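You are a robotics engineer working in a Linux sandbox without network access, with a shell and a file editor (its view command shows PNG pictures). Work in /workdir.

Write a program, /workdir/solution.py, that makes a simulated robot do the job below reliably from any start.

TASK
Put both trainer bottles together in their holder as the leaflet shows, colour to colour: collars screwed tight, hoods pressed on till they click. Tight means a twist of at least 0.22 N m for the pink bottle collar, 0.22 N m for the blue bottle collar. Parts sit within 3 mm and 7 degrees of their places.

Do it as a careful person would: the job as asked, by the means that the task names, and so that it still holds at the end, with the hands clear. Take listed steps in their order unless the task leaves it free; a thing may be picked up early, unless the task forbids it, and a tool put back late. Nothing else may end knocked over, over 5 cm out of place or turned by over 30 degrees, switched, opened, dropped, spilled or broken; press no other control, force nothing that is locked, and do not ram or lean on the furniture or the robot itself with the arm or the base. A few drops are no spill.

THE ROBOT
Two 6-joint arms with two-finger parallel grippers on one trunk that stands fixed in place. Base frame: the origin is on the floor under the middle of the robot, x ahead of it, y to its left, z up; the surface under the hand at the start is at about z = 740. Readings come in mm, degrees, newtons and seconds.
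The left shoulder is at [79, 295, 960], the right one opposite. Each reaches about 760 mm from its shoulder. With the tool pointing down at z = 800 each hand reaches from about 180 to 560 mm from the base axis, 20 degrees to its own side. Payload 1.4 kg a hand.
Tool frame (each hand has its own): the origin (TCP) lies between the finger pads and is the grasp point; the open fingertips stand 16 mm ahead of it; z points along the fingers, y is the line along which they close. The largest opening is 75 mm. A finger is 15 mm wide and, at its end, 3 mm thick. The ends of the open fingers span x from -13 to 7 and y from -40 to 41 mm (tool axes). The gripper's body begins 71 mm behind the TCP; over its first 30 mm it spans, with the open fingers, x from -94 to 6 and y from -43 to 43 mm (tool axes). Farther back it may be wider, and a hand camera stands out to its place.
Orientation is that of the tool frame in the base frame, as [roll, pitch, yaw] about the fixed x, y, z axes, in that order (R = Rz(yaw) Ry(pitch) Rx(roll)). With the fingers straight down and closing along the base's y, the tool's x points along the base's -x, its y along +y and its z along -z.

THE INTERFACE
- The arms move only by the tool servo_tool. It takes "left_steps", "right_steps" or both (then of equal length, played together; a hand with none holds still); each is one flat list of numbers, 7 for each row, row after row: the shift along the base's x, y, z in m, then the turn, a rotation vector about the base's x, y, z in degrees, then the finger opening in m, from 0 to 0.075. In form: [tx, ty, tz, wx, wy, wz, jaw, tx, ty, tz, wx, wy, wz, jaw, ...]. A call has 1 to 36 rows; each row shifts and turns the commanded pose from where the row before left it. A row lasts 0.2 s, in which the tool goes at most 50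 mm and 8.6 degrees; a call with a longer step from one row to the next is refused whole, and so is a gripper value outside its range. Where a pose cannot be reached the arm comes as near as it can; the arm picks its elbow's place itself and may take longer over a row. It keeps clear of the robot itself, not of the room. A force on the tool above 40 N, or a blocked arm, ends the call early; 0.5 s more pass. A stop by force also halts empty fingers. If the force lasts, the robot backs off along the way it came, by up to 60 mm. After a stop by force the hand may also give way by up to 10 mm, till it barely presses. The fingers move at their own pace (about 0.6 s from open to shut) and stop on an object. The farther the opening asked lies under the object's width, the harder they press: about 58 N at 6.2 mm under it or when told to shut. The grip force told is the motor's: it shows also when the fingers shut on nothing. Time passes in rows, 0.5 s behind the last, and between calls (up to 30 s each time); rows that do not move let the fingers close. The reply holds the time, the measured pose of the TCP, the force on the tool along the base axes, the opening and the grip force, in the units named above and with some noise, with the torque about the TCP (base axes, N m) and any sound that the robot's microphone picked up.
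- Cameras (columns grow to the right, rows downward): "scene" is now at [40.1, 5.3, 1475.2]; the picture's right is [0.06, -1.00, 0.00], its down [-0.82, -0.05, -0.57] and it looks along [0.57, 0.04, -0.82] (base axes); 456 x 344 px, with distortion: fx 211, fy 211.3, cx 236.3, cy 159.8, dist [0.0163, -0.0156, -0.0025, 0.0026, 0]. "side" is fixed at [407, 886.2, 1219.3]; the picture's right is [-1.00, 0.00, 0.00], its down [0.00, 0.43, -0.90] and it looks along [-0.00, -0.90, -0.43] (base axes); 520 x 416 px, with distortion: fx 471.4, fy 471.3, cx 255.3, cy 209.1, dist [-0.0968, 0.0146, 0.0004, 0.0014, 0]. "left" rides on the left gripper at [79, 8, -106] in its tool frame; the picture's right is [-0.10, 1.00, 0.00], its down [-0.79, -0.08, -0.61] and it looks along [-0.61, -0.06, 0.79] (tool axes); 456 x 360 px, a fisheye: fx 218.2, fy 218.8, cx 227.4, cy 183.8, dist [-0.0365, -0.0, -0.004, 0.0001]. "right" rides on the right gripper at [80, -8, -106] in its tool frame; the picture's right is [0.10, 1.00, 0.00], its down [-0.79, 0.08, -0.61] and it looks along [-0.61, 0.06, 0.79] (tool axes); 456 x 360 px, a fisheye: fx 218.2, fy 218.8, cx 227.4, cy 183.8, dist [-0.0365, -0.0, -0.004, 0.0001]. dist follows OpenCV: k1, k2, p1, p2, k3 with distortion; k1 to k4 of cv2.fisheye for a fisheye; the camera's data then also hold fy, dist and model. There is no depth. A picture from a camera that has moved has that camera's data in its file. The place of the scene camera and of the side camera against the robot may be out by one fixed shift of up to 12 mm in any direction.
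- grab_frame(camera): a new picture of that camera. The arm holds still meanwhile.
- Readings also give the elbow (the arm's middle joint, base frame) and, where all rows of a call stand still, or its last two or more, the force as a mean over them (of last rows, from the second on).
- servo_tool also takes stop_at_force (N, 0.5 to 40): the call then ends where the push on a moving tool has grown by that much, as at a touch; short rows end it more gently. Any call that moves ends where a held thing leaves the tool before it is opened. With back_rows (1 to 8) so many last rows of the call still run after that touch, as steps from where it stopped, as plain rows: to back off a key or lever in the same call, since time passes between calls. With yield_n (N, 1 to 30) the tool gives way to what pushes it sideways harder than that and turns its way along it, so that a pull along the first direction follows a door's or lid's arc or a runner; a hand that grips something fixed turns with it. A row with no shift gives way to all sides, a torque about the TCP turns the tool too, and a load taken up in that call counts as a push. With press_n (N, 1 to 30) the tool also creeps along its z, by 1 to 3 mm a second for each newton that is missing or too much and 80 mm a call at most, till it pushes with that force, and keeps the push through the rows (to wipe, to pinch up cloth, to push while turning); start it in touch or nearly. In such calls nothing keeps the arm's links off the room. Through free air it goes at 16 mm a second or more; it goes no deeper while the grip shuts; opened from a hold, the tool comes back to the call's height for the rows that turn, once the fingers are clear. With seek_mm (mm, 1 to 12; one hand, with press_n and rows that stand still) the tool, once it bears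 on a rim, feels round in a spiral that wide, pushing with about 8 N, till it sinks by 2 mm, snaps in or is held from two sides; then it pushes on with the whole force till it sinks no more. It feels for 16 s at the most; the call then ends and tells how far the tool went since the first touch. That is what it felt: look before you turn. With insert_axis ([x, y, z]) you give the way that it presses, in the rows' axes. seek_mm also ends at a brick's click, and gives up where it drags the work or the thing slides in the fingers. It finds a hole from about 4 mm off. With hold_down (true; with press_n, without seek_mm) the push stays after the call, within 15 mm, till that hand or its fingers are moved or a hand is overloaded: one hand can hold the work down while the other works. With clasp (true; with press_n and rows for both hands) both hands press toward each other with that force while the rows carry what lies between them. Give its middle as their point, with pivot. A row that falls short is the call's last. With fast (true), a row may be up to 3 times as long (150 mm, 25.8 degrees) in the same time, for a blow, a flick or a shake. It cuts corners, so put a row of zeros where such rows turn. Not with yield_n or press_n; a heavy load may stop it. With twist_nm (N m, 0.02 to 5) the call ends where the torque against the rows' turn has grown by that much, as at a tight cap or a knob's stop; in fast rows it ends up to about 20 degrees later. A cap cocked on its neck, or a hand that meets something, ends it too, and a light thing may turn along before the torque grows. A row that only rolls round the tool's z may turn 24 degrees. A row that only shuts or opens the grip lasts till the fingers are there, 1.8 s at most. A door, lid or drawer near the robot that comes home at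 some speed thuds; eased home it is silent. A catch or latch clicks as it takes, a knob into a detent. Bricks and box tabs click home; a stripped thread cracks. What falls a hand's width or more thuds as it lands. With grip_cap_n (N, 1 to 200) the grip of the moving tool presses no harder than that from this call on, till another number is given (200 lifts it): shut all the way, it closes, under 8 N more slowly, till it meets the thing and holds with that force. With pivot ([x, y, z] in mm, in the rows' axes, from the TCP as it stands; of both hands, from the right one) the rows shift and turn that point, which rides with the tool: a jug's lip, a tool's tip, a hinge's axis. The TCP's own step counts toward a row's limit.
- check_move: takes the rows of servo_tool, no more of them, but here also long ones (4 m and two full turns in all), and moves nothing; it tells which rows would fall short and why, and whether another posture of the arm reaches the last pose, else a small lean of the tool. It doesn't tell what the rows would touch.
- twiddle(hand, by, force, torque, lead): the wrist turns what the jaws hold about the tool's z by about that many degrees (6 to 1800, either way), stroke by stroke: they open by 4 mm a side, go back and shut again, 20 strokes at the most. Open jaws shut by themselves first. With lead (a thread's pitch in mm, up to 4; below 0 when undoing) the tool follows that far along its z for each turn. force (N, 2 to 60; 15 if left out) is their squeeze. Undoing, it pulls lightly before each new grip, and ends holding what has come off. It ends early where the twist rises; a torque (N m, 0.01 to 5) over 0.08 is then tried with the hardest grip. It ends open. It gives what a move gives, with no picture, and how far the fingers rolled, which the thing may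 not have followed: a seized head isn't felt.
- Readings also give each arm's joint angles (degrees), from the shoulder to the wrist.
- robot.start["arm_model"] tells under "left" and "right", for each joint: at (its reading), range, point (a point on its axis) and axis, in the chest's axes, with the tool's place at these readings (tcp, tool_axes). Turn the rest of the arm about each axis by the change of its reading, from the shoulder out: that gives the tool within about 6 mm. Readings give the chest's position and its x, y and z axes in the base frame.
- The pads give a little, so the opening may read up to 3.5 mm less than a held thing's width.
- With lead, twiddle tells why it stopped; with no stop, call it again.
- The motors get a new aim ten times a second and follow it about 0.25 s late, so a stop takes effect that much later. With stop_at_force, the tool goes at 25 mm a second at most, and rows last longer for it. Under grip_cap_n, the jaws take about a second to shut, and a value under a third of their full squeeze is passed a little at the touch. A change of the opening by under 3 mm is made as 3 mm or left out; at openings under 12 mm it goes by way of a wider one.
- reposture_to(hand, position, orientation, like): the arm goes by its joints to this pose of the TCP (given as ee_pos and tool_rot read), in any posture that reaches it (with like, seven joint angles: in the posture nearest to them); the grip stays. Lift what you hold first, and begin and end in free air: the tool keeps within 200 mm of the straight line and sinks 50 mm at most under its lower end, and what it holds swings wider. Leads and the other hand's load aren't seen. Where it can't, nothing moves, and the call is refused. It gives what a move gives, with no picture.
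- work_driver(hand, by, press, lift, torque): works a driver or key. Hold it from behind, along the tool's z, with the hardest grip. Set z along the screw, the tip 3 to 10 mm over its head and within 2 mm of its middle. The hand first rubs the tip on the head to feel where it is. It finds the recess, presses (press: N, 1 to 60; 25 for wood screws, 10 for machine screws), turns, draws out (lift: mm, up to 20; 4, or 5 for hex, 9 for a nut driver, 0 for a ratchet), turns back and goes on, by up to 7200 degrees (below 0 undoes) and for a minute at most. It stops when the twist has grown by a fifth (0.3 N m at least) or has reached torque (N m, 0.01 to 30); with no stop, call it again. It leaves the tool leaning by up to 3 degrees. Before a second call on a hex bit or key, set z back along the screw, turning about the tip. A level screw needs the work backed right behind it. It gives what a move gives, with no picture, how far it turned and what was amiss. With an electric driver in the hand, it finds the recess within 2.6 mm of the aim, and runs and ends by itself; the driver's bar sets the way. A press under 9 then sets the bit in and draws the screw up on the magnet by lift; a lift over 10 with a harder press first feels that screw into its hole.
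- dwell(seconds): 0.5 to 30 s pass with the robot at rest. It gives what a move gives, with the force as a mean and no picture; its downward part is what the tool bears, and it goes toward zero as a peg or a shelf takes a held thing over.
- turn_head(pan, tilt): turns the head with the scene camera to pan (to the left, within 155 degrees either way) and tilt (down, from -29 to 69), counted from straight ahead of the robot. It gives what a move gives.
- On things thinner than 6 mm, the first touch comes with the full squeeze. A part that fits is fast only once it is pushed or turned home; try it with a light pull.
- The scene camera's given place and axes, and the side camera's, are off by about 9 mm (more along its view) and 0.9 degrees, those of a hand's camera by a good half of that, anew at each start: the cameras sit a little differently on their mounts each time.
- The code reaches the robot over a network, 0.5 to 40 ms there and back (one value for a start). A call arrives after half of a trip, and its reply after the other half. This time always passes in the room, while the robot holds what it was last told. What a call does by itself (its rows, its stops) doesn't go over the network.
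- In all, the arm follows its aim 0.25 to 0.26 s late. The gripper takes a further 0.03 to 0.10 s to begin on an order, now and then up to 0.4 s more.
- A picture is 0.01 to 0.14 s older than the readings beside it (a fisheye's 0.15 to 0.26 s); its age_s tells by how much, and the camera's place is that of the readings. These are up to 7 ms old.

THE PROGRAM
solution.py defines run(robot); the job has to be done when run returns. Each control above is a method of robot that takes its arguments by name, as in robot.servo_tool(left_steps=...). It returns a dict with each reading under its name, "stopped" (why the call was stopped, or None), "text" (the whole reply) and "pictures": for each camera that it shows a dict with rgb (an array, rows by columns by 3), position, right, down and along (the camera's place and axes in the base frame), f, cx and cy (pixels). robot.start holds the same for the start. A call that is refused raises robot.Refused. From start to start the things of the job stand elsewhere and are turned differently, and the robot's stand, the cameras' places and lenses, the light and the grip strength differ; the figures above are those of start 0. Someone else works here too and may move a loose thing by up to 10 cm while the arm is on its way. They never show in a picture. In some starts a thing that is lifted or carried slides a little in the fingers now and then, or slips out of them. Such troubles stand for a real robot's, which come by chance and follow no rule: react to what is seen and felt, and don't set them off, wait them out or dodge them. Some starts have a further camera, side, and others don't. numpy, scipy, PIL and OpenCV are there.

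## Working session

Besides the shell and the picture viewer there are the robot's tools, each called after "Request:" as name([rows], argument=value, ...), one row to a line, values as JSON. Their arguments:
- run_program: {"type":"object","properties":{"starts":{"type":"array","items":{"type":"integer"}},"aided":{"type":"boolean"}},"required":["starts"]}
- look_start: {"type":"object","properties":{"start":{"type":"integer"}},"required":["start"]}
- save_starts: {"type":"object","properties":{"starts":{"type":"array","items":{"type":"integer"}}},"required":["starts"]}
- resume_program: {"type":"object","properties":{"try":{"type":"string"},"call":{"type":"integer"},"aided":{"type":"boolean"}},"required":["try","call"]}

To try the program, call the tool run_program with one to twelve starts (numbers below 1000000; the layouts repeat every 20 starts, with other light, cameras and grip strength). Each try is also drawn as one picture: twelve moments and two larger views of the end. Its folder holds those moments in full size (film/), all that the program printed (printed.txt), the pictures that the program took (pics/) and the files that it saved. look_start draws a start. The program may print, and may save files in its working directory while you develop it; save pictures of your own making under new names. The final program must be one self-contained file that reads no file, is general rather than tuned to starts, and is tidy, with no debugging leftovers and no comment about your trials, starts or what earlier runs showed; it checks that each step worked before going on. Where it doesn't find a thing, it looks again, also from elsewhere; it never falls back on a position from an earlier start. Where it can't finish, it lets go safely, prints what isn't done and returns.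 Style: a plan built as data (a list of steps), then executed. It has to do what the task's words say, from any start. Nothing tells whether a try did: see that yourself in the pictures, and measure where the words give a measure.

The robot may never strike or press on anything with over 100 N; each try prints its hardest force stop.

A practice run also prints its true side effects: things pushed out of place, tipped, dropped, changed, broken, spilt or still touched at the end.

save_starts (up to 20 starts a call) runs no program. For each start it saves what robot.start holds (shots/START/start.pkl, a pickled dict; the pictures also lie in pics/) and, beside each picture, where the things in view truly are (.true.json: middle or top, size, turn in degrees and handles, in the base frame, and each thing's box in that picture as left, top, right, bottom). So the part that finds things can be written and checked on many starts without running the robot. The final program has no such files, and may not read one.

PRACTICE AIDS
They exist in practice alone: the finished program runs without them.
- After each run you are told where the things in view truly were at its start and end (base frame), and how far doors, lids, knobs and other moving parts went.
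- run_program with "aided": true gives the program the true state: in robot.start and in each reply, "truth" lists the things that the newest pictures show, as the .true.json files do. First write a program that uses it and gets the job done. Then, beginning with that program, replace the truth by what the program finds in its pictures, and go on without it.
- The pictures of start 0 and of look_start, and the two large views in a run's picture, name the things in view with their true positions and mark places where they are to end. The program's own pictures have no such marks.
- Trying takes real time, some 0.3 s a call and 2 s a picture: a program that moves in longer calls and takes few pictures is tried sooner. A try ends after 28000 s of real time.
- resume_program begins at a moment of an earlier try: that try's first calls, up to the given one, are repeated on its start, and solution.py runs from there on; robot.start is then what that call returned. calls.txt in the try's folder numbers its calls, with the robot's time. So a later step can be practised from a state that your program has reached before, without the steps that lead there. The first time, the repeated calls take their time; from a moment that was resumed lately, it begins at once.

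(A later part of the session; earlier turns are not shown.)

```bash
cd /workdir && cat t_pq.py; cat dev/x7.py; python3 t_pq.py 017_start88 300 442 blue
```

```text
import sys; sys.path.insert(0,'/workdir'); a=sys.argv[1:]; sys.argv=['x']
from lk import *
C=load(f'runs/{a[0]}/calls.pkl'); col=a[3]
f=lambda v,n=1:' '.join(f'{x:{n+4}.{n}f}' for x in v)
for n,name,kw,e in C:
    if int(a[1])<=n<=int(a[2]):
        T=e.get('truth') or []; s=''; b=[t for t in T if col+' trainer' in t['name']]
        if b:
            b=b[0]; s=f"bo {b['centre'][0]:.0f},{b['centre'][1]:.0f},{b['centre'][2]:.0f} y{b['yaw']:.0f} t{b['tilt']}"
            for key,tag in ((col+' bottle collar','co'),('wide teat','te'),(col+' handle','ri')):
                t=[t for t in T if key in t['name'] and np.hypot(t['centre'][0]-b['centre'][0],t['centre'][1]-b['centre'][1])<20]
                if t: t=t[0]; s+=f" {tag} {t['centre'][0]-b['centre'][0]:.0f},{t['centre'][1]-b['centre'][1]:.0f},{t['centre'][2]:.0f} r{(t['yaw']-b['yaw'])%360:.0f} t{t['tilt']}"
        if name=='grab_frame': continue
        print(n,*[f"{h[0]} F{f(e[h+'_contact_force'],0)} T{f(e[h+'_wrist_torque'],2)} w{e[h+'_gripper_width']:.0f}|" for h in SIDE],s)
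CAP=760; TRIES=3
class Late(BaseException): pass
def number():
    import re
    m=re.search(r'(\d+)$',os.getcwd()); return int(m.group(1)) if m else 0
class X(Dev,Worker):
    def send(s,paths,rest=1,**kw):
        if s.robot.t>CAP: raise Late()
        return Worker.send(s,paths,rest,**kw)
    def fingers(s,hand,jaw,force=None):
        Worker.fingers(s,hand,jaw,force); s.status(hand,f'fingers {hand} {jaw} {force}')
    def sink(s,hand,goal):
        Worker.sink(s,hand,goal); s.status(hand,f'sunk to {goal.p[2]:.1f}')
    def handles(s,colour,hand):
        y=Worker.handles(s,colour,hand); P('  handles',round(y,1)); s.yaws(colour,('well','bottle','ring','teat','collar')); return y
    def let_collar_go(s,collar):
        s.status(collar.arm.hand,'twisted'); Worker.let_collar_go(s,collar)
    def rel(s,c):
        a=[truth_of(s.robot.truth,s.world.parts[c,k]) for k in ('bottle','collar','teat','ring')]
        if not all(a[:2]): return (None,None,None)
        return tuple(None if x is None else int((x[1]['yaw']-a[0][1]['yaw'])%360) for x in a[1:])
    def probe(s,collar,way,tag,sign=1,push=None,limit=None,pace=1.5,degrees=None):
        push=WRING_PUSH if push is None else push; limit=limit or TWIST; degrees=way.stroke if degrees is None else degrees
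        h,o=way.hand,OTHER[way.hand]; axis=s.world.seat(collar).p; c=collar.colour
        s.shoot(h); s.yaws(c,('bottle','ring','teat','collar'))
        path=s.spiral(collar,degrees,pace)
        if sign<0:
            start=path[0]; path=[start.turned(rz(np.radians(a)),axis).moved(UP*PITCH*a/360) for a in np.linspace(0,degrees,len(path))]
        row=lambda:(s.robot.n,round(s.torque(h,axis),2),round(-s.torque(o,axis),2),s.rel(c),s.reading[h+'_contact_force'],s.reading[o+'_contact_force'])
        log=[row()]; tight=False
        for _ in s.bear(h,[[t] for t in path],push,rest=3):
            log.append(row())
            if min(sign*log[-1][1],sign*log[-1][2])>limit: tight=True; break
        P('  probe',tag,h,repr([(n,float(a),float(b),r,f,g) for n,a,b,r,f,g in log]),tight); s.shoot(h); s.yaws(c,('bottle','ring','teat','collar'))
        return tight
    def wring(s,collar,way):
        tight=s.probe(collar,way,'std'); s.firm=getattr(s,'firm',0)+1 if tight else 0
        if s.firm==WRINGS: s.save_state('wrung'); s.experiment(collar,way)
        return tight
    def again(s,collar,way,turned=0):
        s.let_collar_go(collar); s.grasp_collar(collar,way,turned)
    def undo(s,collar,way):
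        for _ in range(2): s.again(collar,way,way.stroke); s.probe(collar,way,'undo',-1,push=3,limit=.9)
        n=0
        for _ in range(5):
            s.again(collar,way); n+=s.probe(collar,way,'redo',limit=.6)
            if n==2: break
    def heavy(s,collar,way):
        s.again(collar,way); s.probe(collar,way,'heavy',push=20,limit=.65)
    def light(s,collar,way):
        s.again(collar,way); s.probe(collar,way,'light',push=0,limit=.65)
    def experiment(s,collar,way):
        k=number()%3
        for f in ((s.undo,s.heavy,s.light),(s.heavy,s.light,s.undo),(s.light,s.undo,s.heavy,s.light))[k]: f(collar,way)
    def recover(s):
        P('  RECOVER',s.robot.n); Worker.recover(s); s.report()
def logged(name):
    def f(s,part):
        P(f'===== {name} {part} call {s.robot.n} t={s.robot.t} cpu={time.process_time():.0f}')
        try: getattr(Worker,name)(s,part)
        except Exception as e: P('  FAIL',name,part,e,'' if isinstance(e,Stuck) else traceback.format_exc()); s.save_state(f'fail_{name}_{part.colour}_{part.kind}_{s.robot.n}'); raise
        s.yaws(part.colour); s.save_state(f'{name}_{part.colour}_{part.kind}')
    return f
for _n in ('fit','screw_down','tighten','align','check'): setattr(X,_n,logged(_n))
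def run(robot):
    s,done=X(Proxy(robot)),set()
    colour=COLOURS[number()//3%2]
    plan=[p for p in PLAN if (p[1]==colour or p[2]=='bottle') and p[2]!='hood' and p[0]!='align']
    try:
        s.survey(); s.save_state('survey'); s.report()
        execute(s,plan,done)
        s.finish()
    except Late: print('late')
    except Exception: P(traceback.format_exc()); print(traceback.format_exc()[-300:])
    print('left',len(plan)-len(done),'t',s.robot.t,'calls',s.robot.n)
301 l F   1   -0   -0 T  0.00   0.00   0.00 w53| r F   1   -0    1 T  0.01   0.00  -0.03 w68| bo 387,-11,804 y40 t0 co 0,0,858 r345 t0 te 0,-1,881 r59 t0 ri 0,0,813 r36 t0
303 l F   0    1    0 T  0.03   0.02  -0.08 w53| r F  -2   -2   -0 T  0.04  -0.04   0.08 w50| bo 387,-11,804 y40 t0 co -1,0,858 r345 t0 te -1,0,881 r59 t0 ri 0,0,812 r36 t0
305 l F   0   -0    0 T -0.04   0.07  -0.12 w53| r F  -3   -0    1 T  0.08  -0.09   0.05 w50| bo 387,-11,804 y40 t0 co 0,0,858 r345 t0 te 0,0,881 r59 t0 ri 0,0,812 r36 t0
306 l F   1    0   -0 T -0.03   0.07   0.07 w53| r F  -0    0    2 T  0.07  -0.02  -0.08 w50| bo 387,-11,804 y40 t0 co 0,1,857 r346 t0 te 0,0,881 r59 t0 ri 0,0,812 r36 t0
307 l F   3    1    0 T -0.01   0.03   0.04 w53| r F  -2    1    2 T  0.11  -0.04  -0.10 w50| bo 387,-11,804 y41 t0 co 0,0,857 r346 t0 te 0,0,881 r60 t0 ri 0,0,812 r37 t0
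308 l F  -0   -0    0 T -0.02  -0.04   0.08 w52| r F  -2    0    2 T  0.06   0.00  -0.11 w50| bo 387,-11,804 y42 t0 co 0,0,857 r346 t0 te 0,-1,881 r59 t0 ri 0,0,812 r36 t0
309 l F   0   -0    0 T  0.03   0.06   0.01 w52| r F  -3   -1    5 T  0.06  -0.08  -0.07 w50| bo 387,-11,804 y42 t0 co 0,0,857 r348 t0 te 0,0,881 r60 t0 ri 0,0,812 r36 t0
310 l F   1    1    1 T -0.01   0.00   0.01 w52| r F  -2   -1    2 T  0.08  -0.07  -0.08 w50| bo 387,-11,804 y42 t0 co 0,0,857 r349 t0 te 0,0,881 r60 t0 ri 1,0,812 r37 t0
313 l F   3   -1    0 T  0.05  -0.02   0.03 w52| r F   1    1    5 T  0.02   0.08  -0.05 w50| bo 387,-11,804 y42 t0 co 0,0,857 r349 t0 te 0,0,881 r60 t0 ri 0,0,812 r37 t0
314 l F   3   -1    0 T  0.02  -0.03  -0.04 w52| r F   3    0    4 T  0.03   0.12   0.02 w50| bo 387,-12,804 y42 t0 co 0,0,857 r349 t0 te 0,0,881 r60 t0 ri 0,1,812 r37 t0
315 l F   1   -0    0 T  0.01  -0.03  -0.03 w52| r F   3    1    2 T  0.04   0.05   0.05 w50| bo 387,-11,804 y42 t0 co 0,0,857 r348 t0 te 0,-1,881 r60 t0 ri 0,0,812 r37 t0
316 l F   2    0    0 T -0.03  -0.03  -0.02 w52| r F   3    2    2 T  0.08   0.10   0.10 w50| bo 387,-11,804 y42 t1 co -1,0,857 r346 t1 te -1,-1,881 r59 t1 ri 0,0,812 r36 t1
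317 l F  -2    1    1 T -0.06  -0.05  -0.03 w52| r F   2    0    4 T  0.02   0.14   0.05 w50| bo 387,-12,804 y42 t0 co -1,0,857 r345 t0 te -1,0,881 r59 t0 ri 0,1,812 r36 t0
318 l F  -1    1    0 T -0.02  -0.07  -0.02 w52| r F   3    1    3 T  0.01   0.19   0.08 w50| bo 387,-12,804 y42 t1 co -1,0,857 r343 t1 te -1,0,881 r59 t1 ri 0,1,812 r36 t1
320 l F  -1   -0    0 T -0.01  -0.07  -0.02 w52| r F   1    2    2 T -0.08   0.08  -0.06 w50| bo 387,-12,804 y42 t1 co -1,0,857 r343 t1 te -1,-1,881 r59 t1 ri 0,0,812 r36 t1
321 l F  -1    0    0 T  0.05  -0.06  -0.03 w52| r F   0   -0    1 T -0.01  -0.01  -0.08 w68| bo 387,-12,804 y42 t1 co -1,0,858 r343 t1 te -1,-1,881 r59 t1 ri 0,0,813 r36 t1
322 l F  -3    1    0 T -0.02  -0.01  -0.02 w69| r F   0    0    0 T  0.01   0.01  -0.06 w68| bo 387,-11,804 y42 t0 co 0,0,858 r343 t0 te 0,-1,881 r59 t0 ri 0,0,812 r36 t0
323 l F  -2    1    0 T -0.01  -0.05  -0.02 w52| r F  -0    1    0 T -0.04   0.00  -0.02 w68| bo 386,-11,804 y43 t0 co 0,0,858 r343 t0 te 0,-1,882 r59 t0 ri 0,0,813 r36 t0
324 l F  -2    0    0 T  0.00   0.01   0.01 w52| r F   0    0    1 T  0.00  -0.02  -0.02 w68| bo 386,-11,804 y43 t0 co 0,0,858 r343 t0 te 0,-1,882 r59 t0 ri 0,0,813 r36 t0
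325 l F  -1    1   -0 T  0.01   0.02   0.01 w52| r F  -1   -1   -1 T  0.01  -0.02   0.04 w68| bo 386,-11,804 y43 t0 co 0,0,858 r343 t0 te 0,-1,882 r59 t0 ri 1,0,813 r36 t0
327 l F  -2    0    0 T -0.05  -0.01  -0.03 w52| r F   0   -1    1 T  0.01   0.03   0.03 w68| bo 387,-11,804 y43 t0 co -1,0,858 r343 t0 te -1,-1,882 r59 t0 ri 0,0,813 r36 t0
328 l F  -2    1    1 T -0.04  -0.04  -0.01 w52| r F   1    0    1 T -0.02   0.06   0.01 w50| bo 387,-11,804 y43 t0 co -1,0,858 r343 t0 te -1,0,881 r59 t0 ri 0,1,813 r36 t0
330 l F  -1    0   -0 T  0.00   0.04  -0.06 w52| r F  -2   -1    2 T -0.05  -0.04   0.00 w50| bo 386,-11,804 y43 t0 co 0,0,857 r343 t0 te 0,0,881 r59 t0 ri 1,1,812 r36 t0
331 l F  -1   -1   -1 T -0.09   0.01   0.09 w52| r F  -2   -1    3 T  0.05  -0.01  -0.18 w50| bo 386,-11,804 y43 t0 co 1,0,857 r344 t0 te 1,0,881 r59 t0 ri 1,1,812 r36 t0
332 l F  -2   -1   -0 T  0.01  -0.09   0.13 w52| r F  -2    0    2 T  0.07   0.10  -0.18 w50| bo 387,-11,804 y44 t0 co -1,0,857 r343 t0 te 0,0,881 r59 t0 ri 0,0,812 r36 t0
333 l F  -1    0    1 T  0.01  -0.12   0.22 w52| r F  -2   -2    2 T  0.10   0.05  -0.24 w50| bo 387,-11,804 y45 t0 co 0,0,857 r344 t0 te 0,-1,881 r59 t0 ri 0,0,812 r36 t0
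334 l F  -2    1    1 T  0.08  -0.15   0.26 w52| r F  -1    0    2 T  0.08   0.11  -0.30 w50| bo 387,-11,804 y46 t0 co 0,0,857 r344 t0 te 0,0,881 r59 t0 ri 0,0,812 r36 t0
335 l F  -2    0    0 T -0.05  -0.03   0.06 w51| r F  -1   -0    2 T  0.09   0.01  -0.08 w50| bo 387,-11,804 y46 t0 co 0,0,857 r346 t0 te 0,0,881 r59 t0 ri 0,0,812 r36 t0
338 l F  -2   -0    0 T  0.04  -0.02   0.06 w51| r F   2    1    4 T -0.03   0.11  -0.05 w50| bo 387,-11,804 y45 t0 co 0,0,857 r347 t0 te 0,-1,880 r60 t0 ri 0,0,812 r37 t0
339 l F  -1   -0    2 T  0.07  -0.05   0.02 w51| r F   2    0    5 T -0.03   0.09   0.00 w50| bo 387,-11,804 y45 t0 co 0,0,857 r347 t0 te 0,-1,880 r60 t0 ri 0,0,812 r37 t0
340 l F  -1    0    0 T -0.07   0.01  -0.06 w51| r F   4   -0    4 T  0.08   0.01   0.04 w50| bo 387,-11,804 y45 t0 co -1,0,857 r345 t0 te 0,0,881 r60 t0 ri 0,0,812 r37 t0
341 l F  -0    0   -0 T -0.06   0.05  -0.03 w51| r F   2   -0    4 T  0.01  -0.03   0.09 w50| bo 387,-11,804 y45 t0 co -1,0,857 r344 t0 te -1,-1,881 r60 t0 ri 0,0,812 r37 t0
342 l F  -1    0    0 T -0.06  -0.08  -0.04 w51| r F   1    1    0 T  0.08   0.07   0.05 w50| bo 386,-11,804 y45 t0 co 0,0,857 r343 t0 te 0,-1,880 r60 t0 ri 1,0,812 r37 t0
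343 l F  -1    0    1 T  0.06  -0.05  -0.02 w51| r F   3    1    4 T  0.02   0.15   0.07 w50| bo 386,-11,804 y45 t0 co 0,0,857 r341 t0 te 0,0,880 r60 t0 ri 1,0,812 r37 t0
345 l F  -1    1    0 T  0.03  -0.05   0.01 w51| r F   0    1   -0 T -0.06   0.05  -0.05 w50| bo 386,-12,804 y45 t0 co 0,0,857 r341 t1 te 0,0,881 r60 t1 ri 1,1,812 r37 t1
346 l F  -1   -0    2 T  0.08  -0.02  -0.04 w52| r F   1    1   -0 T -0.01   0.02  -0.06 w68| bo 386,-12,804 y45 t0 co 0,0,858 r341 t0 te 0,0,881 r60 t0 ri 1,1,812 r37 t0
347 l F  -1    1    0 T -0.03  -0.01   0.00 w70| r F   1    1   -1 T -0.02   0.00  -0.07 w68| bo 387,-12,804 y45 t0 co 0,0,858 r341 t0 te 0,0,881 r60 t0 ri 0,1,812 r37 t0
348 l F   0   -0    0 T -0.03   0.01   0.00 w52| r F  -0    0   -1 T -0.02   0.00  -0.05 w68| bo 386,-11,804 y45 t0 co 0,0,858 r342 t0 te 0,-1,881 r60 t0 ri 0,0,813 r37 t0
349 l F   0    0   -0 T -0.03   0.00   0.00 w52| r F  -1    0    0 T -0.02   0.03  -0.04 w68| bo 386,-11,804 y45 t0 co 0,0,858 r342 t0 te 0,-1,881 r60 t0 ri 0,0,813 r37 t0
350 l F   1   -1   -0 T -0.02  -0.01  -0.03 w52| r F  -1   -1    0 T  0.02  -0.03  -0.01 w68| bo 386,-11,804 y45 t0 co 0,0,858 r342 t0 te 0,-1,881 r60 t0 ri 0,0,813 r37 t0
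352 l F   0    0    0 T  0.05   0.03   0.02 w52| r F   0   -1    0 T  0.00   0.03   0.06 w68| bo 386,-11,804 y45 t0 co 0,0,858 r342 t0 te 0,-1,881 r60 t0 ri 0,0,813 r37 t0
353 l F   0   -0    0 T -0.02   0.02  -0.04 w52| r F   1    2    2 T -0.06   0.10   0.00 w50| bo 386,-11,804 y45 t0 co 0,0,858 r342 t0 te 0,-1,881 r60 t0 ri 0,0,812 r37 t0
355 l F   1    1   -0 T -0.02  -0.03   0.01 w52| r F   1    1    3 T -0.03   0.04   0.04 w50| bo 386,-11,804 y45 t0 co 0,0,857 r342 t0 te 0,-1,881 r60 t0 ri 0,0,812 r37 t0
356 l F   0   -0    0 T  0.04  -0.02   0.08 w52| r F  -1    0    2 T -0.03  -0.03  -0.12 w50| bo 386,-11,804 y46 t0 co 0,0,857 r341 t0 te 0,0,881 r59 t0 ri 1,0,812 r36 t0
357 l F   0    0    0 T -0.01  -0.08   0.19 w52| r F  -3    0    2 T -0.01   0.03  -0.19 w50| bo 387,-11,804 y46 t0 co 0,0,857 r342 t0 te 0,0,881 r60 t0 ri 0,0,812 r37 t0
358 l F  -0   -0    1 T -0.05  -0.02   0.24 w52| r F  -2    1    2 T  0.09   0.03  -0.26 w50| bo 387,-11,804 y46 t0 co 0,0,857 r343 t0 te 1,0,881 r60 t0 ri 0,0,812 r37 t0
359 l F   0    1   -0 T  0.19  -0.02   0.03 w51| r F  -2   -1    3 T -0.04   0.02  -0.07 w50| bo 386,-11,804 y46 t0 co 0,0,857 r345 t0 te 1,0,881 r60 t0 ri 1,0,812 r37 t0
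360 l F   0    0    1 T -0.04   0.04   0.04 w51| r F  -2   -1    3 T  0.06   0.02  -0.06 w50| bo 386,-11,804 y46 t0 co 0,0,857 r347 t0 te 1,0,880 r60 t0 ri 1,0,812 r37 t0
363 l F   1    1    1 T  0.05  -0.02   0.00 w51| r F   1   -0    8 T -0.07   0.01  -0.05 w50| bo 386,-11,803 y46 t0 co 0,0,857 r347 t0 te 1,0,880 r60 t0 ri 1,0,812 r37 t0
364 l F   0   -0   -1 T  0.07  -0.05  -0.01 w51| r F   2    1    3 T -0.02   0.09   0.04 w50| bo 386,-11,804 y46 t0 co 0,0,857 r346 t0 te 0,0,880 r60 t0 ri 1,0,812 r36 t0
365 l F   0   -1    1 T  0.05  -0.02  -0.05 w51| r F   3    1    5 T -0.04   0.13   0.07 w50| bo 386,-11,804 y45 t0 co 0,0,857 r346 t0 te 0,-1,881 r61 t0 ri 0,0,812 r37 t0
366 l F   1    1   -0 T -0.11  -0.02  -0.07 w51| r F   2   -0    4 T  0.07   0.11   0.08 w50| bo 386,-11,804 y45 t0 co 0,0,857 r344 t0 te 0,0,881 r61 t0 ri 0,0,812 r37 t0
367 l F   0   -1    1 T  0.06   0.03  -0.08 w51| r F   2    1    0 T  0.03   0.06   0.09 w50| bo 386,-11,804 y45 t0 co 0,0,857 r343 t0 te 0,0,880 r61 t0 ri 0,0,812 r37 t0
368 l F  -1    0    0 T  0.08  -0.03  -0.05 w51| r F   3    1    3 T -0.05   0.06   0.08 w50| bo 386,-11,804 y45 t0 co 0,0,857 r342 t0 te 0,0,880 r60 t0 ri 0,0,812 r37 t0
370 l F  -1   -1    1 T  0.13  -0.08   0.02 w51| r F   0    2    0 T -0.05   0.00  -0.02 w50| bo 386,-12,804 y45 t0 co 0,0,857 r342 t0 te -1,0,880 r60 t0 ri 0,1,812 r37 t0
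371 l F   0    0    0 T  0.09  -0.01   0.00 w52| r F   1    2   -1 T -0.01   0.00  -0.04 w68| bo 386,-11,804 y45 t0 co 0,0,858 r342 t0 te 0,0,881 r60 t0 ri 0,0,812 r37 t0
372 l F   2    1    0 T  0.02   0.00   0.01 w70| r F   1    0   -0 T  0.01   0.00  -0.06 w68| bo 386,-11,804 y45 t0 co 0,0,858 r342 t0 te 0,0,881 r61 t0 ri 1,0,812 r37 t0
373 l F   0   -0    1 T -0.01  -0.01   0.03 w52| r F   1    1   -0 T  0.02  -0.01  -0.03 w68| bo 386,-11,804 y46 t0 co 0,0,858 r341 t0 te 0,0,881 r60 t0 ri 0,0,813 r36 t0
374 l F   1    1    0 T  0.00   0.03   0.01 w52| r F   1    0    0 T -0.02  -0.04  -0.06 w68| bo 386,-11,804 y46 t0 co 0,0,858 r341 t0 te 0,0,881 r60 t0 ri 0,0,813 r36 t0
375 l F   0    0   -1 T  0.01   0.02   0.02 w52| r F  -1   -1    0 T  0.04  -0.03   0.03 w68| bo 386,-11,804 y46 t0 co 0,0,858 r341 t0 te 0,0,881 r60 t0 ri 0,0,813 r36 t0
377 l F   0   -1    0 T  0.01  -0.03   0.00 w52| r F   1   -1    0 T  0.00  -0.01   0.03 w68| bo 386,-11,804 y46 t0 co 0,0,858 r341 t0 te 0,0,881 r60 t0 ri 0,0,813 r36 t0
378 l F  -0    0   -1 T -0.02   0.01  -0.05 w52| r F   2    0    1 T -0.05   0.04   0.05 w50| bo 386,-11,804 y46 t0 co 0,0,858 r341 t0 te 0,0,881 r60 t0 ri 0,0,813 r36 t0
380 l F   1    1    0 T -0.09   0.04  -0.06 w52| r F   0   -0    2 T  0.06  -0.01   0.07 w50| bo 386,-11,804 y45 t0 co 0,0,858 r342 t0 te 0,0,881 r61 t0 ri 0,0,813 r37 t0
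381 l F   1   -1    0 T -0.10   0.02   0.11 w52| r F  -2   -1    3 T -0.04  -0.02  -0.15 w50| bo 386,-11,804 y46 t0 co 0,0,858 r341 t0 te 0,0,881 r60 t0 ri 0,0,812 r36 t0
382 l F  -0    0   -0 T  0.05  -0.08   0.36 w52| r F  -2   -0    1 T -0.05  -0.02  -0.38 w50| bo 386,-11,804 y46 t0 co 1,0,857 r342 t0 te 1,0,881 r60 t0 ri 1,0,812 r36 t0
383 l F  -0   -2   -0 T  0.00  -0.14   0.42 w52| r F  -2    0    2 T  0.01   0.08  -0.46 w50| bo 387,-12,804 y46 t1 co 0,0,857 r342 t1 te 1,0,881 r61 t1 ri 0,1,812 r37 t1
384 l F  -0   -1    1 T  0.03  -0.09   0.39 w52| r F  -1    1    2 T -0.02   0.08  -0.44 w50| bo 387,-12,804 y46 t1 co 1,0,857 r344 t1 te 1,0,881 r61 t1 ri 0,1,812 r37 t1
385 l F  -3    0   -0 T -0.17   0.00   0.04 w50| r F  -2   -1    1 T  0.15  -0.05  -0.13 w50| bo 386,-11,804 y46 t0 co 0,-1,857 r347 t0 te 0,-1,881 r61 t0 ri 0,0,812 r36 t0
388 l F  -0    1   -1 T -0.15  -0.04   0.05 w50| r F   2   -1    7 T  0.04   0.05  -0.04 w50| bo 386,-11,804 y46 t0 co 0,0,857 r347 t0 te 0,0,880 r61 t0 ri 0,0,812 r36 t0
389 l F  -1    0   -0 T -0.07  -0.03  -0.02 w50| r F   3    1    2 T  0.10   0.05   0.07 w50| bo 386,-11,804 y45 t0 co -1,0,857 r347 t0 te 0,0,880 r62 t0 ri 0,1,812 r37 t0
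390 l F  -1    0    0 T -0.06   0.02  -0.04 w50| r F   3    0    2 T  0.10   0.06   0.04 w50| bo 385,-11,804 y45 t0 co 0,0,857 r346 t0 te 0,0,880 r61 t0 ri 1,0,812 r37 t0
391 l F  -1    1   -0 T -0.14   0.02  -0.05 w50| r F   2    0    3 T  0.15   0.01   0.04 w50| bo 385,-11,804 y45 t0 co 0,0,857 r345 t0 te 1,0,880 r61 t0 ri 1,1,812 r37 t0
392 l F  -1    2   -0 T -0.09   0.01  -0.10 w50| r F   1   -0    6 T  0.05   0.06   0.06 w50| bo 385,-11,804 y45 t1 co 0,0,857 r343 t1 te 0,0,881 r61 t1 ri 1,1,812 r37 t1
393 l F  -1    1    1 T -0.05  -0.02  -0.08 w50| r F   1   -1    4 T  0.01   0.09   0.06 w50| bo 385,-11,804 y45 t0 co 0,0,857 r342 t0 te 0,1,880 r61 t0 ri 1,1,812 r37 t0
395 l F   0   -0   -1 T -0.05  -0.03   0.02 w50| r F   2    1   -0 T -0.03   0.09  -0.02 w50| bo 385,-11,804 y45 t0 co 0,0,857 r342 t0 te 0,0,880 r61 t0 ri 1,1,812 r37 t0
396 l F   0    0    2 T  0.02   0.02   0.01 w52| r F   1    1   -1 T  0.02   0.00  -0.05 w68| bo 386,-11,804 y45 t0 co 0,0,858 r342 t0 te 1,0,882 r61 t0 ri 1,0,813 r37 t0
397 l F   2    0   -0 T  0.01  -0.03  -0.03 w70| r F   1   -0   -2 T -0.01   0.02  -0.04 w68| bo 386,-11,804 y45 t0 co 0,0,858 r342 t0 te 1,0,881 r61 t0 ri 1,0,812 r37 t0
398 l F  -1    1   -0 T  0.00   0.02   0.04 w52| r F  -0    1   -1 T -0.03  -0.04  -0.03 w68| bo 386,-11,804 y45 t0 co 0,0,858 r342 t0 te 1,0,881 r61 t0 ri 0,0,812 r37 t0
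399 l F  -0   -1    0 T  0.01   0.01   0.00 w52| r F   0    1   -1 T -0.02  -0.02  -0.02 w68| bo 386,-11,804 y45 t0 co 0,0,858 r342 t0 te 1,0,881 r61 t0 ri 0,0,812 r37 t0
400 l F  -0    0   -0 T  0.00   0.02  -0.02 w52| r F  -1   -1   -1 T  0.02  -0.03  -0.03 w68| bo 386,-11,804 y45 t0 co 0,0,858 r342 t0 te 1,0,881 r61 t0 ri 0,0,812 r37 t0
402 l F  -0    0    1 T  0.01  -0.01  -0.03 w52| r F  -2   -1   -1 T -0.02  -0.02  -0.03 w68| bo 386,-11,804 y45 t0 co 0,0,858 r342 t0 te 1,0,881 r61 t0 ri 0,0,812 r37 t0
403 l F   0    0   -0 T  0.03   0.06  -0.08 w52| r F  -2   -2    3 T -0.12   0.00   0.05 w50| bo 386,-11,804 y45 t0 co 0,0,858 r342 t0 te 1,0,881 r61 t0 ri 0,0,812 r37 t0
405 l F   0   -0    0 T -0.23   0.15  -0.02 w52| r F  -0   -0    3 T  0.08  -0.13  -0.04 w50| bo 386,-11,804 y45 t0 co 0,-1,858 r342 t0 te 1,0,881 r61 t0 ri 0,0,812 r37 t0
406 l F  -1   -1   -0 T -0.09  -0.02   0.12 w52| r F  -1    0    2 T  0.07  -0.06  -0.21 w50| bo 386,-12,804 y46 t0 co 0,0,858 r341 t0 te 1,0,881 r61 t0 ri 0,1,813 r36 t0
407 l F   1   -1    1 T  0.16  -0.02   0.34 w52| r F  -2    0    1 T -0.05   0.00  -0.41 w50| bo 387,-12,804 y46 t1 co 0,0,858 r341 t1 te 1,0,881 r61 t1 ri 0,0,812 r36 t1
408 l F  -0   -0    1 T  0.09  -0.07   0.52 w52| r F  -2    0    4 T -0.05   0.06  -0.55 w50| bo 387,-12,804 y46 t1 co 1,-1,858 r342 t1 te 2,0,881 r62 t1 ri 1,0,812 r37 t1
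411 l F  -2    0    0 T -0.10   0.00   0.03 w50| r F   2    0    3 T  0.09   0.04  -0.09 w50| bo 386,-12,804 y45 t0 co 0,0,857 r344 t0 te 0,0,880 r62 t0 ri 0,0,812 r37 t0
412 l F  -4   -1   -0 T -0.11  -0.06   0.01 w50| r F   2    1    3 T  0.13   0.10   0.01 w50| bo 385,-12,804 y45 t1 co 0,0,857 r344 t1 te 1,0,880 r62 t1 ri 1,1,812 r37 t1
413 l F   2    2   -0 T -0.06  -0.11  -0.01 w49| r F   0   -1    5 T  0.02   0.14   0.07 w50| bo 385,-12,804 y45 t0 co -1,0,857 r343 t0 te 0,0,880 r62 t0 ri 0,1,812 r37 t0
414 l F   2    1    0 T -0.13   0.02  -0.06 w49| r F   1   -2    6 T  0.03   0.10   0.09 w50| bo 385,-12,804 y45 t0 co 0,0,857 r342 t0 te 0,0,880 r63 t0 ri 0,1,812 r37 t0
415 l F   1   -1   -1 T -0.12  -0.02  -0.08 w49| r F   2    1    2 T  0.16   0.07   0.05 w50| bo 385,-12,804 y45 t0 co 0,0,857 r340 t0 te 0,0,880 r62 t0 ri 0,1,812 r37 t0
416 l F   1   -0    0 T -0.06  -0.09  -0.09 w49| r F   2    1   -0 T  0.09  -0.01   0.06 w50| bo 385,-12,804 y45 t0 co 0,0,857 r339 t0 te 0,0,880 r62 t0 ri 0,1,812 r37 t0
418 l F   1   -0   -0 T  0.00  -0.14  -0.08 w49| r F   3    2    0 T  0.02   0.11   0.04 w50| bo 385,-12,804 y45 t0 co -1,0,857 r339 t0 te 0,0,880 r62 t0 ri 0,1,812 r37 t0
419 l F  -1    0   -1 T -0.01   0.01   0.03 w52| r F   2    1   -0 T  0.00   0.02  -0.01 w68| bo 386,-12,804 y45 t0 co 0,0,858 r339 t0 te 1,0,881 r63 t0 ri 0,1,813 r37 t0
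420 l F  -1    0    0 T -0.01  -0.01  -0.01 w70| r F   2    0   -1 T  0.00  -0.02  -0.03 w68| bo 386,-12,804 y45 t0 co 0,0,858 r339 t0 te 1,0,881 r63 t0 ri 0,1,812 r37 t0
421 l F   1   -0   -1 T  0.03   0.03  -0.03 w52| r F   2    1   -0 T  0.01  -0.03   0.00 w68| bo 386,-12,804 y45 t0 co 0,0,858 r339 t0 te 1,0,881 r62 t0 ri 0,1,812 r37 t0
422 l F   0    0   -1 T -0.02   0.04  -0.01 w52| r F   1    1   -1 T  0.01   0.02  -0.02 w68| bo 386,-12,804 y45 t0 co 0,0,858 r339 t0 te 1,0,881 r62 t0 ri 0,1,812 r37 t0
423 l F  -1   -0    0 T  0.02   0.00   0.04 w52| r F  -2   -0    1 T -0.01  -0.04  -0.06 w68| bo 386,-12,804 y45 t0 co 0,0,858 r339 t0 te 1,0,881 r62 t0 ri 0,1,812 r37 t0
425 l F  -0    1    0 T -0.03   0.02  -0.01 w52| r F  -2    0    2 T  0.02  -0.03  -0.02 w68| bo 386,-12,804 y45 t0 co 0,0,858 r339 t0 te 1,0,881 r62 t0 ri 0,1,812 r37 t0
426 l F   0   -0    0 T  0.05  -0.04   0.01 w52| r F   1    1    0 T -0.06   0.02   0.01 w50| bo 386,-12,804 y45 t0 co 0,0,858 r339 t0 te 1,0,881 r62 t0 ri 0,1,812 r37 t0
428 l F   1   -0    1 T -0.14   0.11   0.02 w52| r F  -2   -1    3 T  0.04  -0.06  -0.06 w50| bo 386,-12,804 y46 t0 co 0,0,858 r338 t0 te 1,0,881 r62 t0 ri 0,0,812 r36 t0
429 l F  -1   -1    0 T  0.07  -0.03   0.17 w52| r F  -2    1    3 T -0.13  -0.01  -0.22 w50| bo 386,-12,804 y46 t0 co 0,0,858 r338 t0 te 1,0,881 r62 t0 ri 0,0,813 r36 t0
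430 l F   0   -1    0 T -0.14   0.01   0.30 w52| r F  -1    0    0 T  0.23  -0.04  -0.38 w50| bo 386,-13,804 y46 t1 co 1,0,858 r339 t1 te 2,0,881 r62 t1 ri 1,1,813 r36 t1
431 l F  -0   -2    0 T  0.03  -0.10   0.47 w52| r F  -2    1    2 T  0.08   0.06  -0.55 w50| bo 387,-13,804 y46 t1 co 1,0,858 r339 t1 te 2,0,881 r63 t1 ri 0,1,813 r37 t1
432 l F   1   -1    0 T  0.08  -0.16   0.67 w52| r F   0    3    3 T  0.04   0.09  -0.72 w50| bo 387,-13,804 y47 t1 co 1,0,858 r339 t1 te 3,0,881 r62 t1 ri 1,1,812 r36 t1
435 l F  -3   -0    1 T  0.07  -0.11   0.18 w51| r F   1    1    4 T  0.01   0.22  -0.17 w50| bo 386,-13,804 y45 t0 co 0,0,857 r342 t0 te 1,0,881 r63 t0 ri 0,1,812 r37 t0
436 l F  -3   -1    0 T  0.06  -0.10   0.09 w52| r F   3    1    4 T  0.05   0.20  -0.01 w50| bo 386,-13,804 y45 t0 co -1,0,858 r342 t0 te 0,0,881 r63 t0 ri 0,1,813 r37 t0
437 l F  -2   -0    1 T -0.02  -0.11  -0.10 w52| r F   1   -0    4 T  0.12   0.15   0.17 w50| bo 385,-13,804 y45 t1 co -1,1,858 r341 t1 te 0,1,881 r63 t1 ri 0,1,813 r36 t1
438 l F  -1    0    1 T  0.06  -0.07  -0.28 w52| r F   2    1    4 T  0.01   0.17   0.37 w50| bo 385,-12,804 y44 t1 co -1,0,858 r342 t1 te -1,0,882 r63 t1 ri 0,0,813 r37 t1
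439 l F   0    1    2 T  0.05  -0.03  -0.53 w52| r F   4   -1    2 T -0.02   0.11   0.54 w50| bo 384,-12,805 y44 t2 co -1,0,858 r341 t2 te -1,0,882 r63 t2 ri 0,0,813 r36 t2
441 l F  -1    0    2 T  0.17  -0.29  -0.24 w52| r F   4    1    2 T -0.13   0.26   0.13 w50| bo 384,-12,805 y44 t2 co -2,0,858 r341 t2 te -2,1,882 r63 t2 ri 0,0,813 r36 t2
442 l F  -1   -0    0 T -0.05  -0.02  -0.01 w52| r F   1   -0   -0 T  0.01  -0.02  -0.02 w68| bo 385,-13,805 y45 t1 co 0,1,859 r341 t1 te 0,1,882 r63 t1 ri 1,1,813 r36 t1
```

```bash
cd /workdir && grep -n "def \|^[A-Z_]* *=" src/g_skills.py; sed -n '/def grasp_collar/,/def press_hood/p' src/g_skills.py
```

```text
3:IN_GRIP = np.r_[np.radians([1., 2., 1.5]), 1.3, .6, 1.3]
6:MISSES = [(0, 0, 0), (0, 0, 0), (1.2, 0, 0), (-.6, 1, 0), (-.6, -1, 0), (0, 0, 0)]
12:    def watch(self, hands, *parts):
16:    def offset(self, part):
19:    def squeezing(self, hand, width):
22:    def post(self, way, part):
34:    def still_there(self, hand, part):
42:    def approach(self, hand, part, grip, way_in):
46:        def goal(share):
71:    def shut(self, hand, part, force):
89:    def grasp(self, hand, part, grip, rise, force):
99:    def release(self, part, pose, deviations):
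105:    def holding(self, part):
120:    def check_hold(self, part):
124:    def hand_pose(self, part, height):
130:    def bring(self, part, height):
137:    def line_up(self, part, height, tolerance):
143:    def take(self, part):
151:    def carry(self, part):
169:    def put_on(self, part):
186:    def put_back(self, part):
198:    def fit(self, part):
218:    def press(self, hood):
236:    def spiral(self, collar, degrees, pace):
242:    def let_collar_go(self, collar):
248:    def twist(self, collar, degrees, push):
257:    def grasp_collar(self, collar, way, turned=0.):
261:    def handles(self, colour, hand):
280:    def screw_down(self, collar):
295:    def turn_bottle(self, collar, direction, tolerance):
309:    def torque(self, hand, axis):
314:    def tighten(self, collar):
338:    def wring(self, collar, way):
346:    def align(self, ring):
351:    def check(self, hood):
360:    def recover(self):
375:    def finish(self):
386:PLAN = ([("fit", colour, kind) for kind in ("bottle", "ring", "straw", "teat") for colour in COLOURS]
390:TRIES = 5
393:def execute(worker, plan, done):
414:def run(robot):
    def grasp_collar(self, collar, way, turned=0.):
        grip = levelled(collar.pose).inverse() @ way.tool(collar.pose.p, turned)
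        self.grasp(way.hand, collar, grip, 45, TWIST_GRIP)

    def handles(self, colour, hand):
        """The direction of a ring's handles in degrees, by sight; if they hardly show, a hand looks from elsewhere."""
        world, ring = self.world, self.world.parts[colour, "ring"]
        for attempt, least in enumerate((SURE, SURE, SEEN)):
            if attempt:
                seat, stack = world.seat(ring).p, [world.parts[colour, "well"], *world.stack(colour)]
                sight = np.degrees(azimuth(seat - self.arms[hand].camera().p))
                post = plan_view(world, hand, seat - 20 * UP, sight, None, stack)
                self.travel(hand, rest_posture(hand) if post is None else post)
            shots = [self.shoot(either) for either in SIDE]
            for shot in shots:
                world.observe(shot, [part for part in world.known() if part is not ring])
            guesses = [upright(world.seat(ring).p, degrees) for degrees in range(0, 180, 6)]
            if world.refit(shots, ring, guesses, spread(1, 6, 1.5, 1.5), least):
                for shot in shots:
                    world.observe(shot, [ring])
                return np.degrees(ring.pose.yaw)
        raise Stuck(f"the handles of the {ring} don't show")

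    def screw_down(self, collar):
        """Step: screws a collar down till the bottle turns along with it."""
        way = plan_strokes(self.world, collar)
        self.post(way, collar)
        before = self.handles(collar.colour, way.hand)
        for _ in range(int(1400 / way.stroke)):
            self.grasp_collar(collar, way)
            self.twist(collar, way.stroke, TURN_PUSH)
            after = self.handles(collar.colour, way.hand)
            if (before - after + 15) % 180 - 15 > .7 * way.stroke and self.offset(collar)[2] < 2:
                return
            before = after
        if self.offset(collar)[2] > 2:
            raise Stuck(f"the {collar} does not go down its thread")

    def turn_bottle(self, collar, direction, tolerance):
        """Turns a bottle by its collar, always the tightening way, till the handles point in a direction (degrees)."""
        way = plan_strokes(self.world, collar)
        for stroke in range(12):
            error = (self.handles(collar.colour, way.hand) - direction + tolerance) % 180 - tolerance
            if error < tolerance:
                return
            if not stroke:
                self.post(way, collar)
            turn = min(error, way.stroke)
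            self.grasp_collar(collar, way, (way.stroke - turn) / 2)
            self.twist(collar, turn, 2)
        raise Stuck(f"the {collar.colour} bottle does not turn as it should")

    def torque(self, hand, axis):
        """The twist on a hand about an upright line, N m."""
        lever = (self.arms[hand].tool().p - axis) / 1000
        return self.reading[hand + "_wrist_torque"][2] + np.cross(lever, self.reading[hand + "_contact_force"])[2]

    def tighten(self, collar):
        """Step: one hand holds the bottle while the other one tightens its collar, till it stays tight."""
        world, bottle = self.world, self.world.parts[collar.colour, "bottle"]
        hold, way = plan_tightening(world, collar)
        self.turn_bottle(collar, hold.spin, 10)
        for hand in SIDE:
            self.withdraw(hand)
            self.jaw[hand] = opening(collar)
        self.travel(way.hand, self.postures(way.hand, way.tool(collar.pose.p + 45 * UP)))
        tool = hold.tool(bottle.pose.p)
        self.approach(hold.hand, bottle, levelled(bottle.pose).inverse() @ tool, -SIDE_APPROACH * tool.R[:, 2])
        self.shut(hold.hand, bottle, TWIST_GRIP)
        world.unsettle()
        firm = 0
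        for _ in range(12):
            self.grasp_collar(collar, way)
            firm = firm + 1 if self.wring(collar, way) else 0
            self.let_collar_go(collar)
            if firm == WRINGS:
                self.fingers(hold.hand, opening(bottle))
                self.withdraw(way.hand)
                return self.withdraw(hold.hand)
        raise Stuck(f"the {collar} does not get tight")

    def wring(self, collar, way):
        """Turns a held collar on in small steps; tells whether both hands feel the full twist."""
        axis = self.world.seat(collar).p
        for _ in self.bear(way.hand, [[tool] for tool in self.spiral(collar, way.stroke, 1.5)], WRING_PUSH, rest=3):
            if min(self.torque(way.hand, axis), -self.torque(OTHER[way.hand], axis)) > TWIST:
                return True
        return False

    def align(self, ring):
        """Step: turns a bottle till its handles lie along the holder."""
        collar = self.world.parts[ring.colour, "collar"]
        self.turn_bottle(collar, np.degrees(self.world.seat(ring).yaw), 2.5)

    def check(self, hood):
        """Step: makes sure that a finished bottle still wears its hood and has its handles along the holder."""
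        collar = self.world.parts[hood.colour, "collar"]
        self.post(plan_strokes(self.world, collar), collar)
        self.world.unsettle()
        if self.watch(SIDE, hood) < SEEN:
            raise Stuck(f"the {hood} is not on its bottle")
        self.turn_bottle(collar, np.degrees(self.world.seat(hood).yaw), 4)

    def recover(self):
        """After a mishap: keeps what is safely in a hand, lets go of the rest, and looks where things are."""
        for part in self.world.known():
            if part.arm and part.fitted:
                self.let_collar_go(part)
            elif part.arm and not self.squeezing(part.arm.hand, HANDLING[part.kind].width):
                self.fingers(part.arm.hand, OPEN)
                part.place = part.arm = None
        for hand, arm in self.arms.items():
            if not load_balls(self.world, arm) and self.jaw[hand] == 0 and arm.jaw > 5:
                self.fingers(hand, min(OPEN, arm.jaw + 15))
        for hand in SIDE:
            self.withdraw(hand)
        self.search()

    def finish(self):
        """Sets down whatever is still in a hand and takes both hands clear."""
        for part in self.world.known():
            if part.arm:
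                self.put_back(part)
        for hand in SIDE:
            self.withdraw(hand)
        for hand in SIDE:
            self.travel(hand, rest_posture(hand))


PLAN = ([("fit", colour, kind) for kind in ("bottle", "ring", "straw", "teat") for colour in COLOURS]
        + [(action, colour, kind) for colour in COLOURS
           for action, kind in (("fit", "collar"), ("screw_down", "collar"), ("tighten", "collar"), ("align", "ring"))]
        + [(action, colour, "hood") for action in ("fit", "check") for colour in COLOURS])
TRIES = 5


def execute(worker, plan, done):
    """Works through the plan. A step that fails is tried again, and so is one whose part has come off."""
    parts, failures = worker.world.parts, dict.fromkeys(plan, 0)
    while len(done) < len(plan) and max(failures.values()) < TRIES:
        step = action, colour, kind = next(step for step in plan if step not in done)
        try:
            if failures[step]:
                worker.recover()
                done -= {other for other in done if not parts[other[1:]].fitted}
                if step != next(other for other in plan if other not in done):
                    continue
            for part in (parts[colour, kind], parts["pink", "well"], parts["blue", "well"]):
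                if part.place is None:
                    raise Stuck(f"the {part} has not been found")
            getattr(worker, action)(parts[colour, kind])
            done.add(step)
        except Exception as trouble:
            failures[step] += 1
            print(f"{action} {colour} {kind}: {trouble}")


def run(robot):
    worker, done = Worker(robot), set()
    for phase in (worker.survey, lambda: execute(worker, PLAN, done), worker.finish):
        try:
            phase()
        except Exception as trouble:
            print(f"Held up: {trouble}")
    left = [" ".join(step).replace("_", " ") for step in PLAN if step not in done]
    print("Not done: " + ", ".join(left) if left else "Both bottles are put together.")
```

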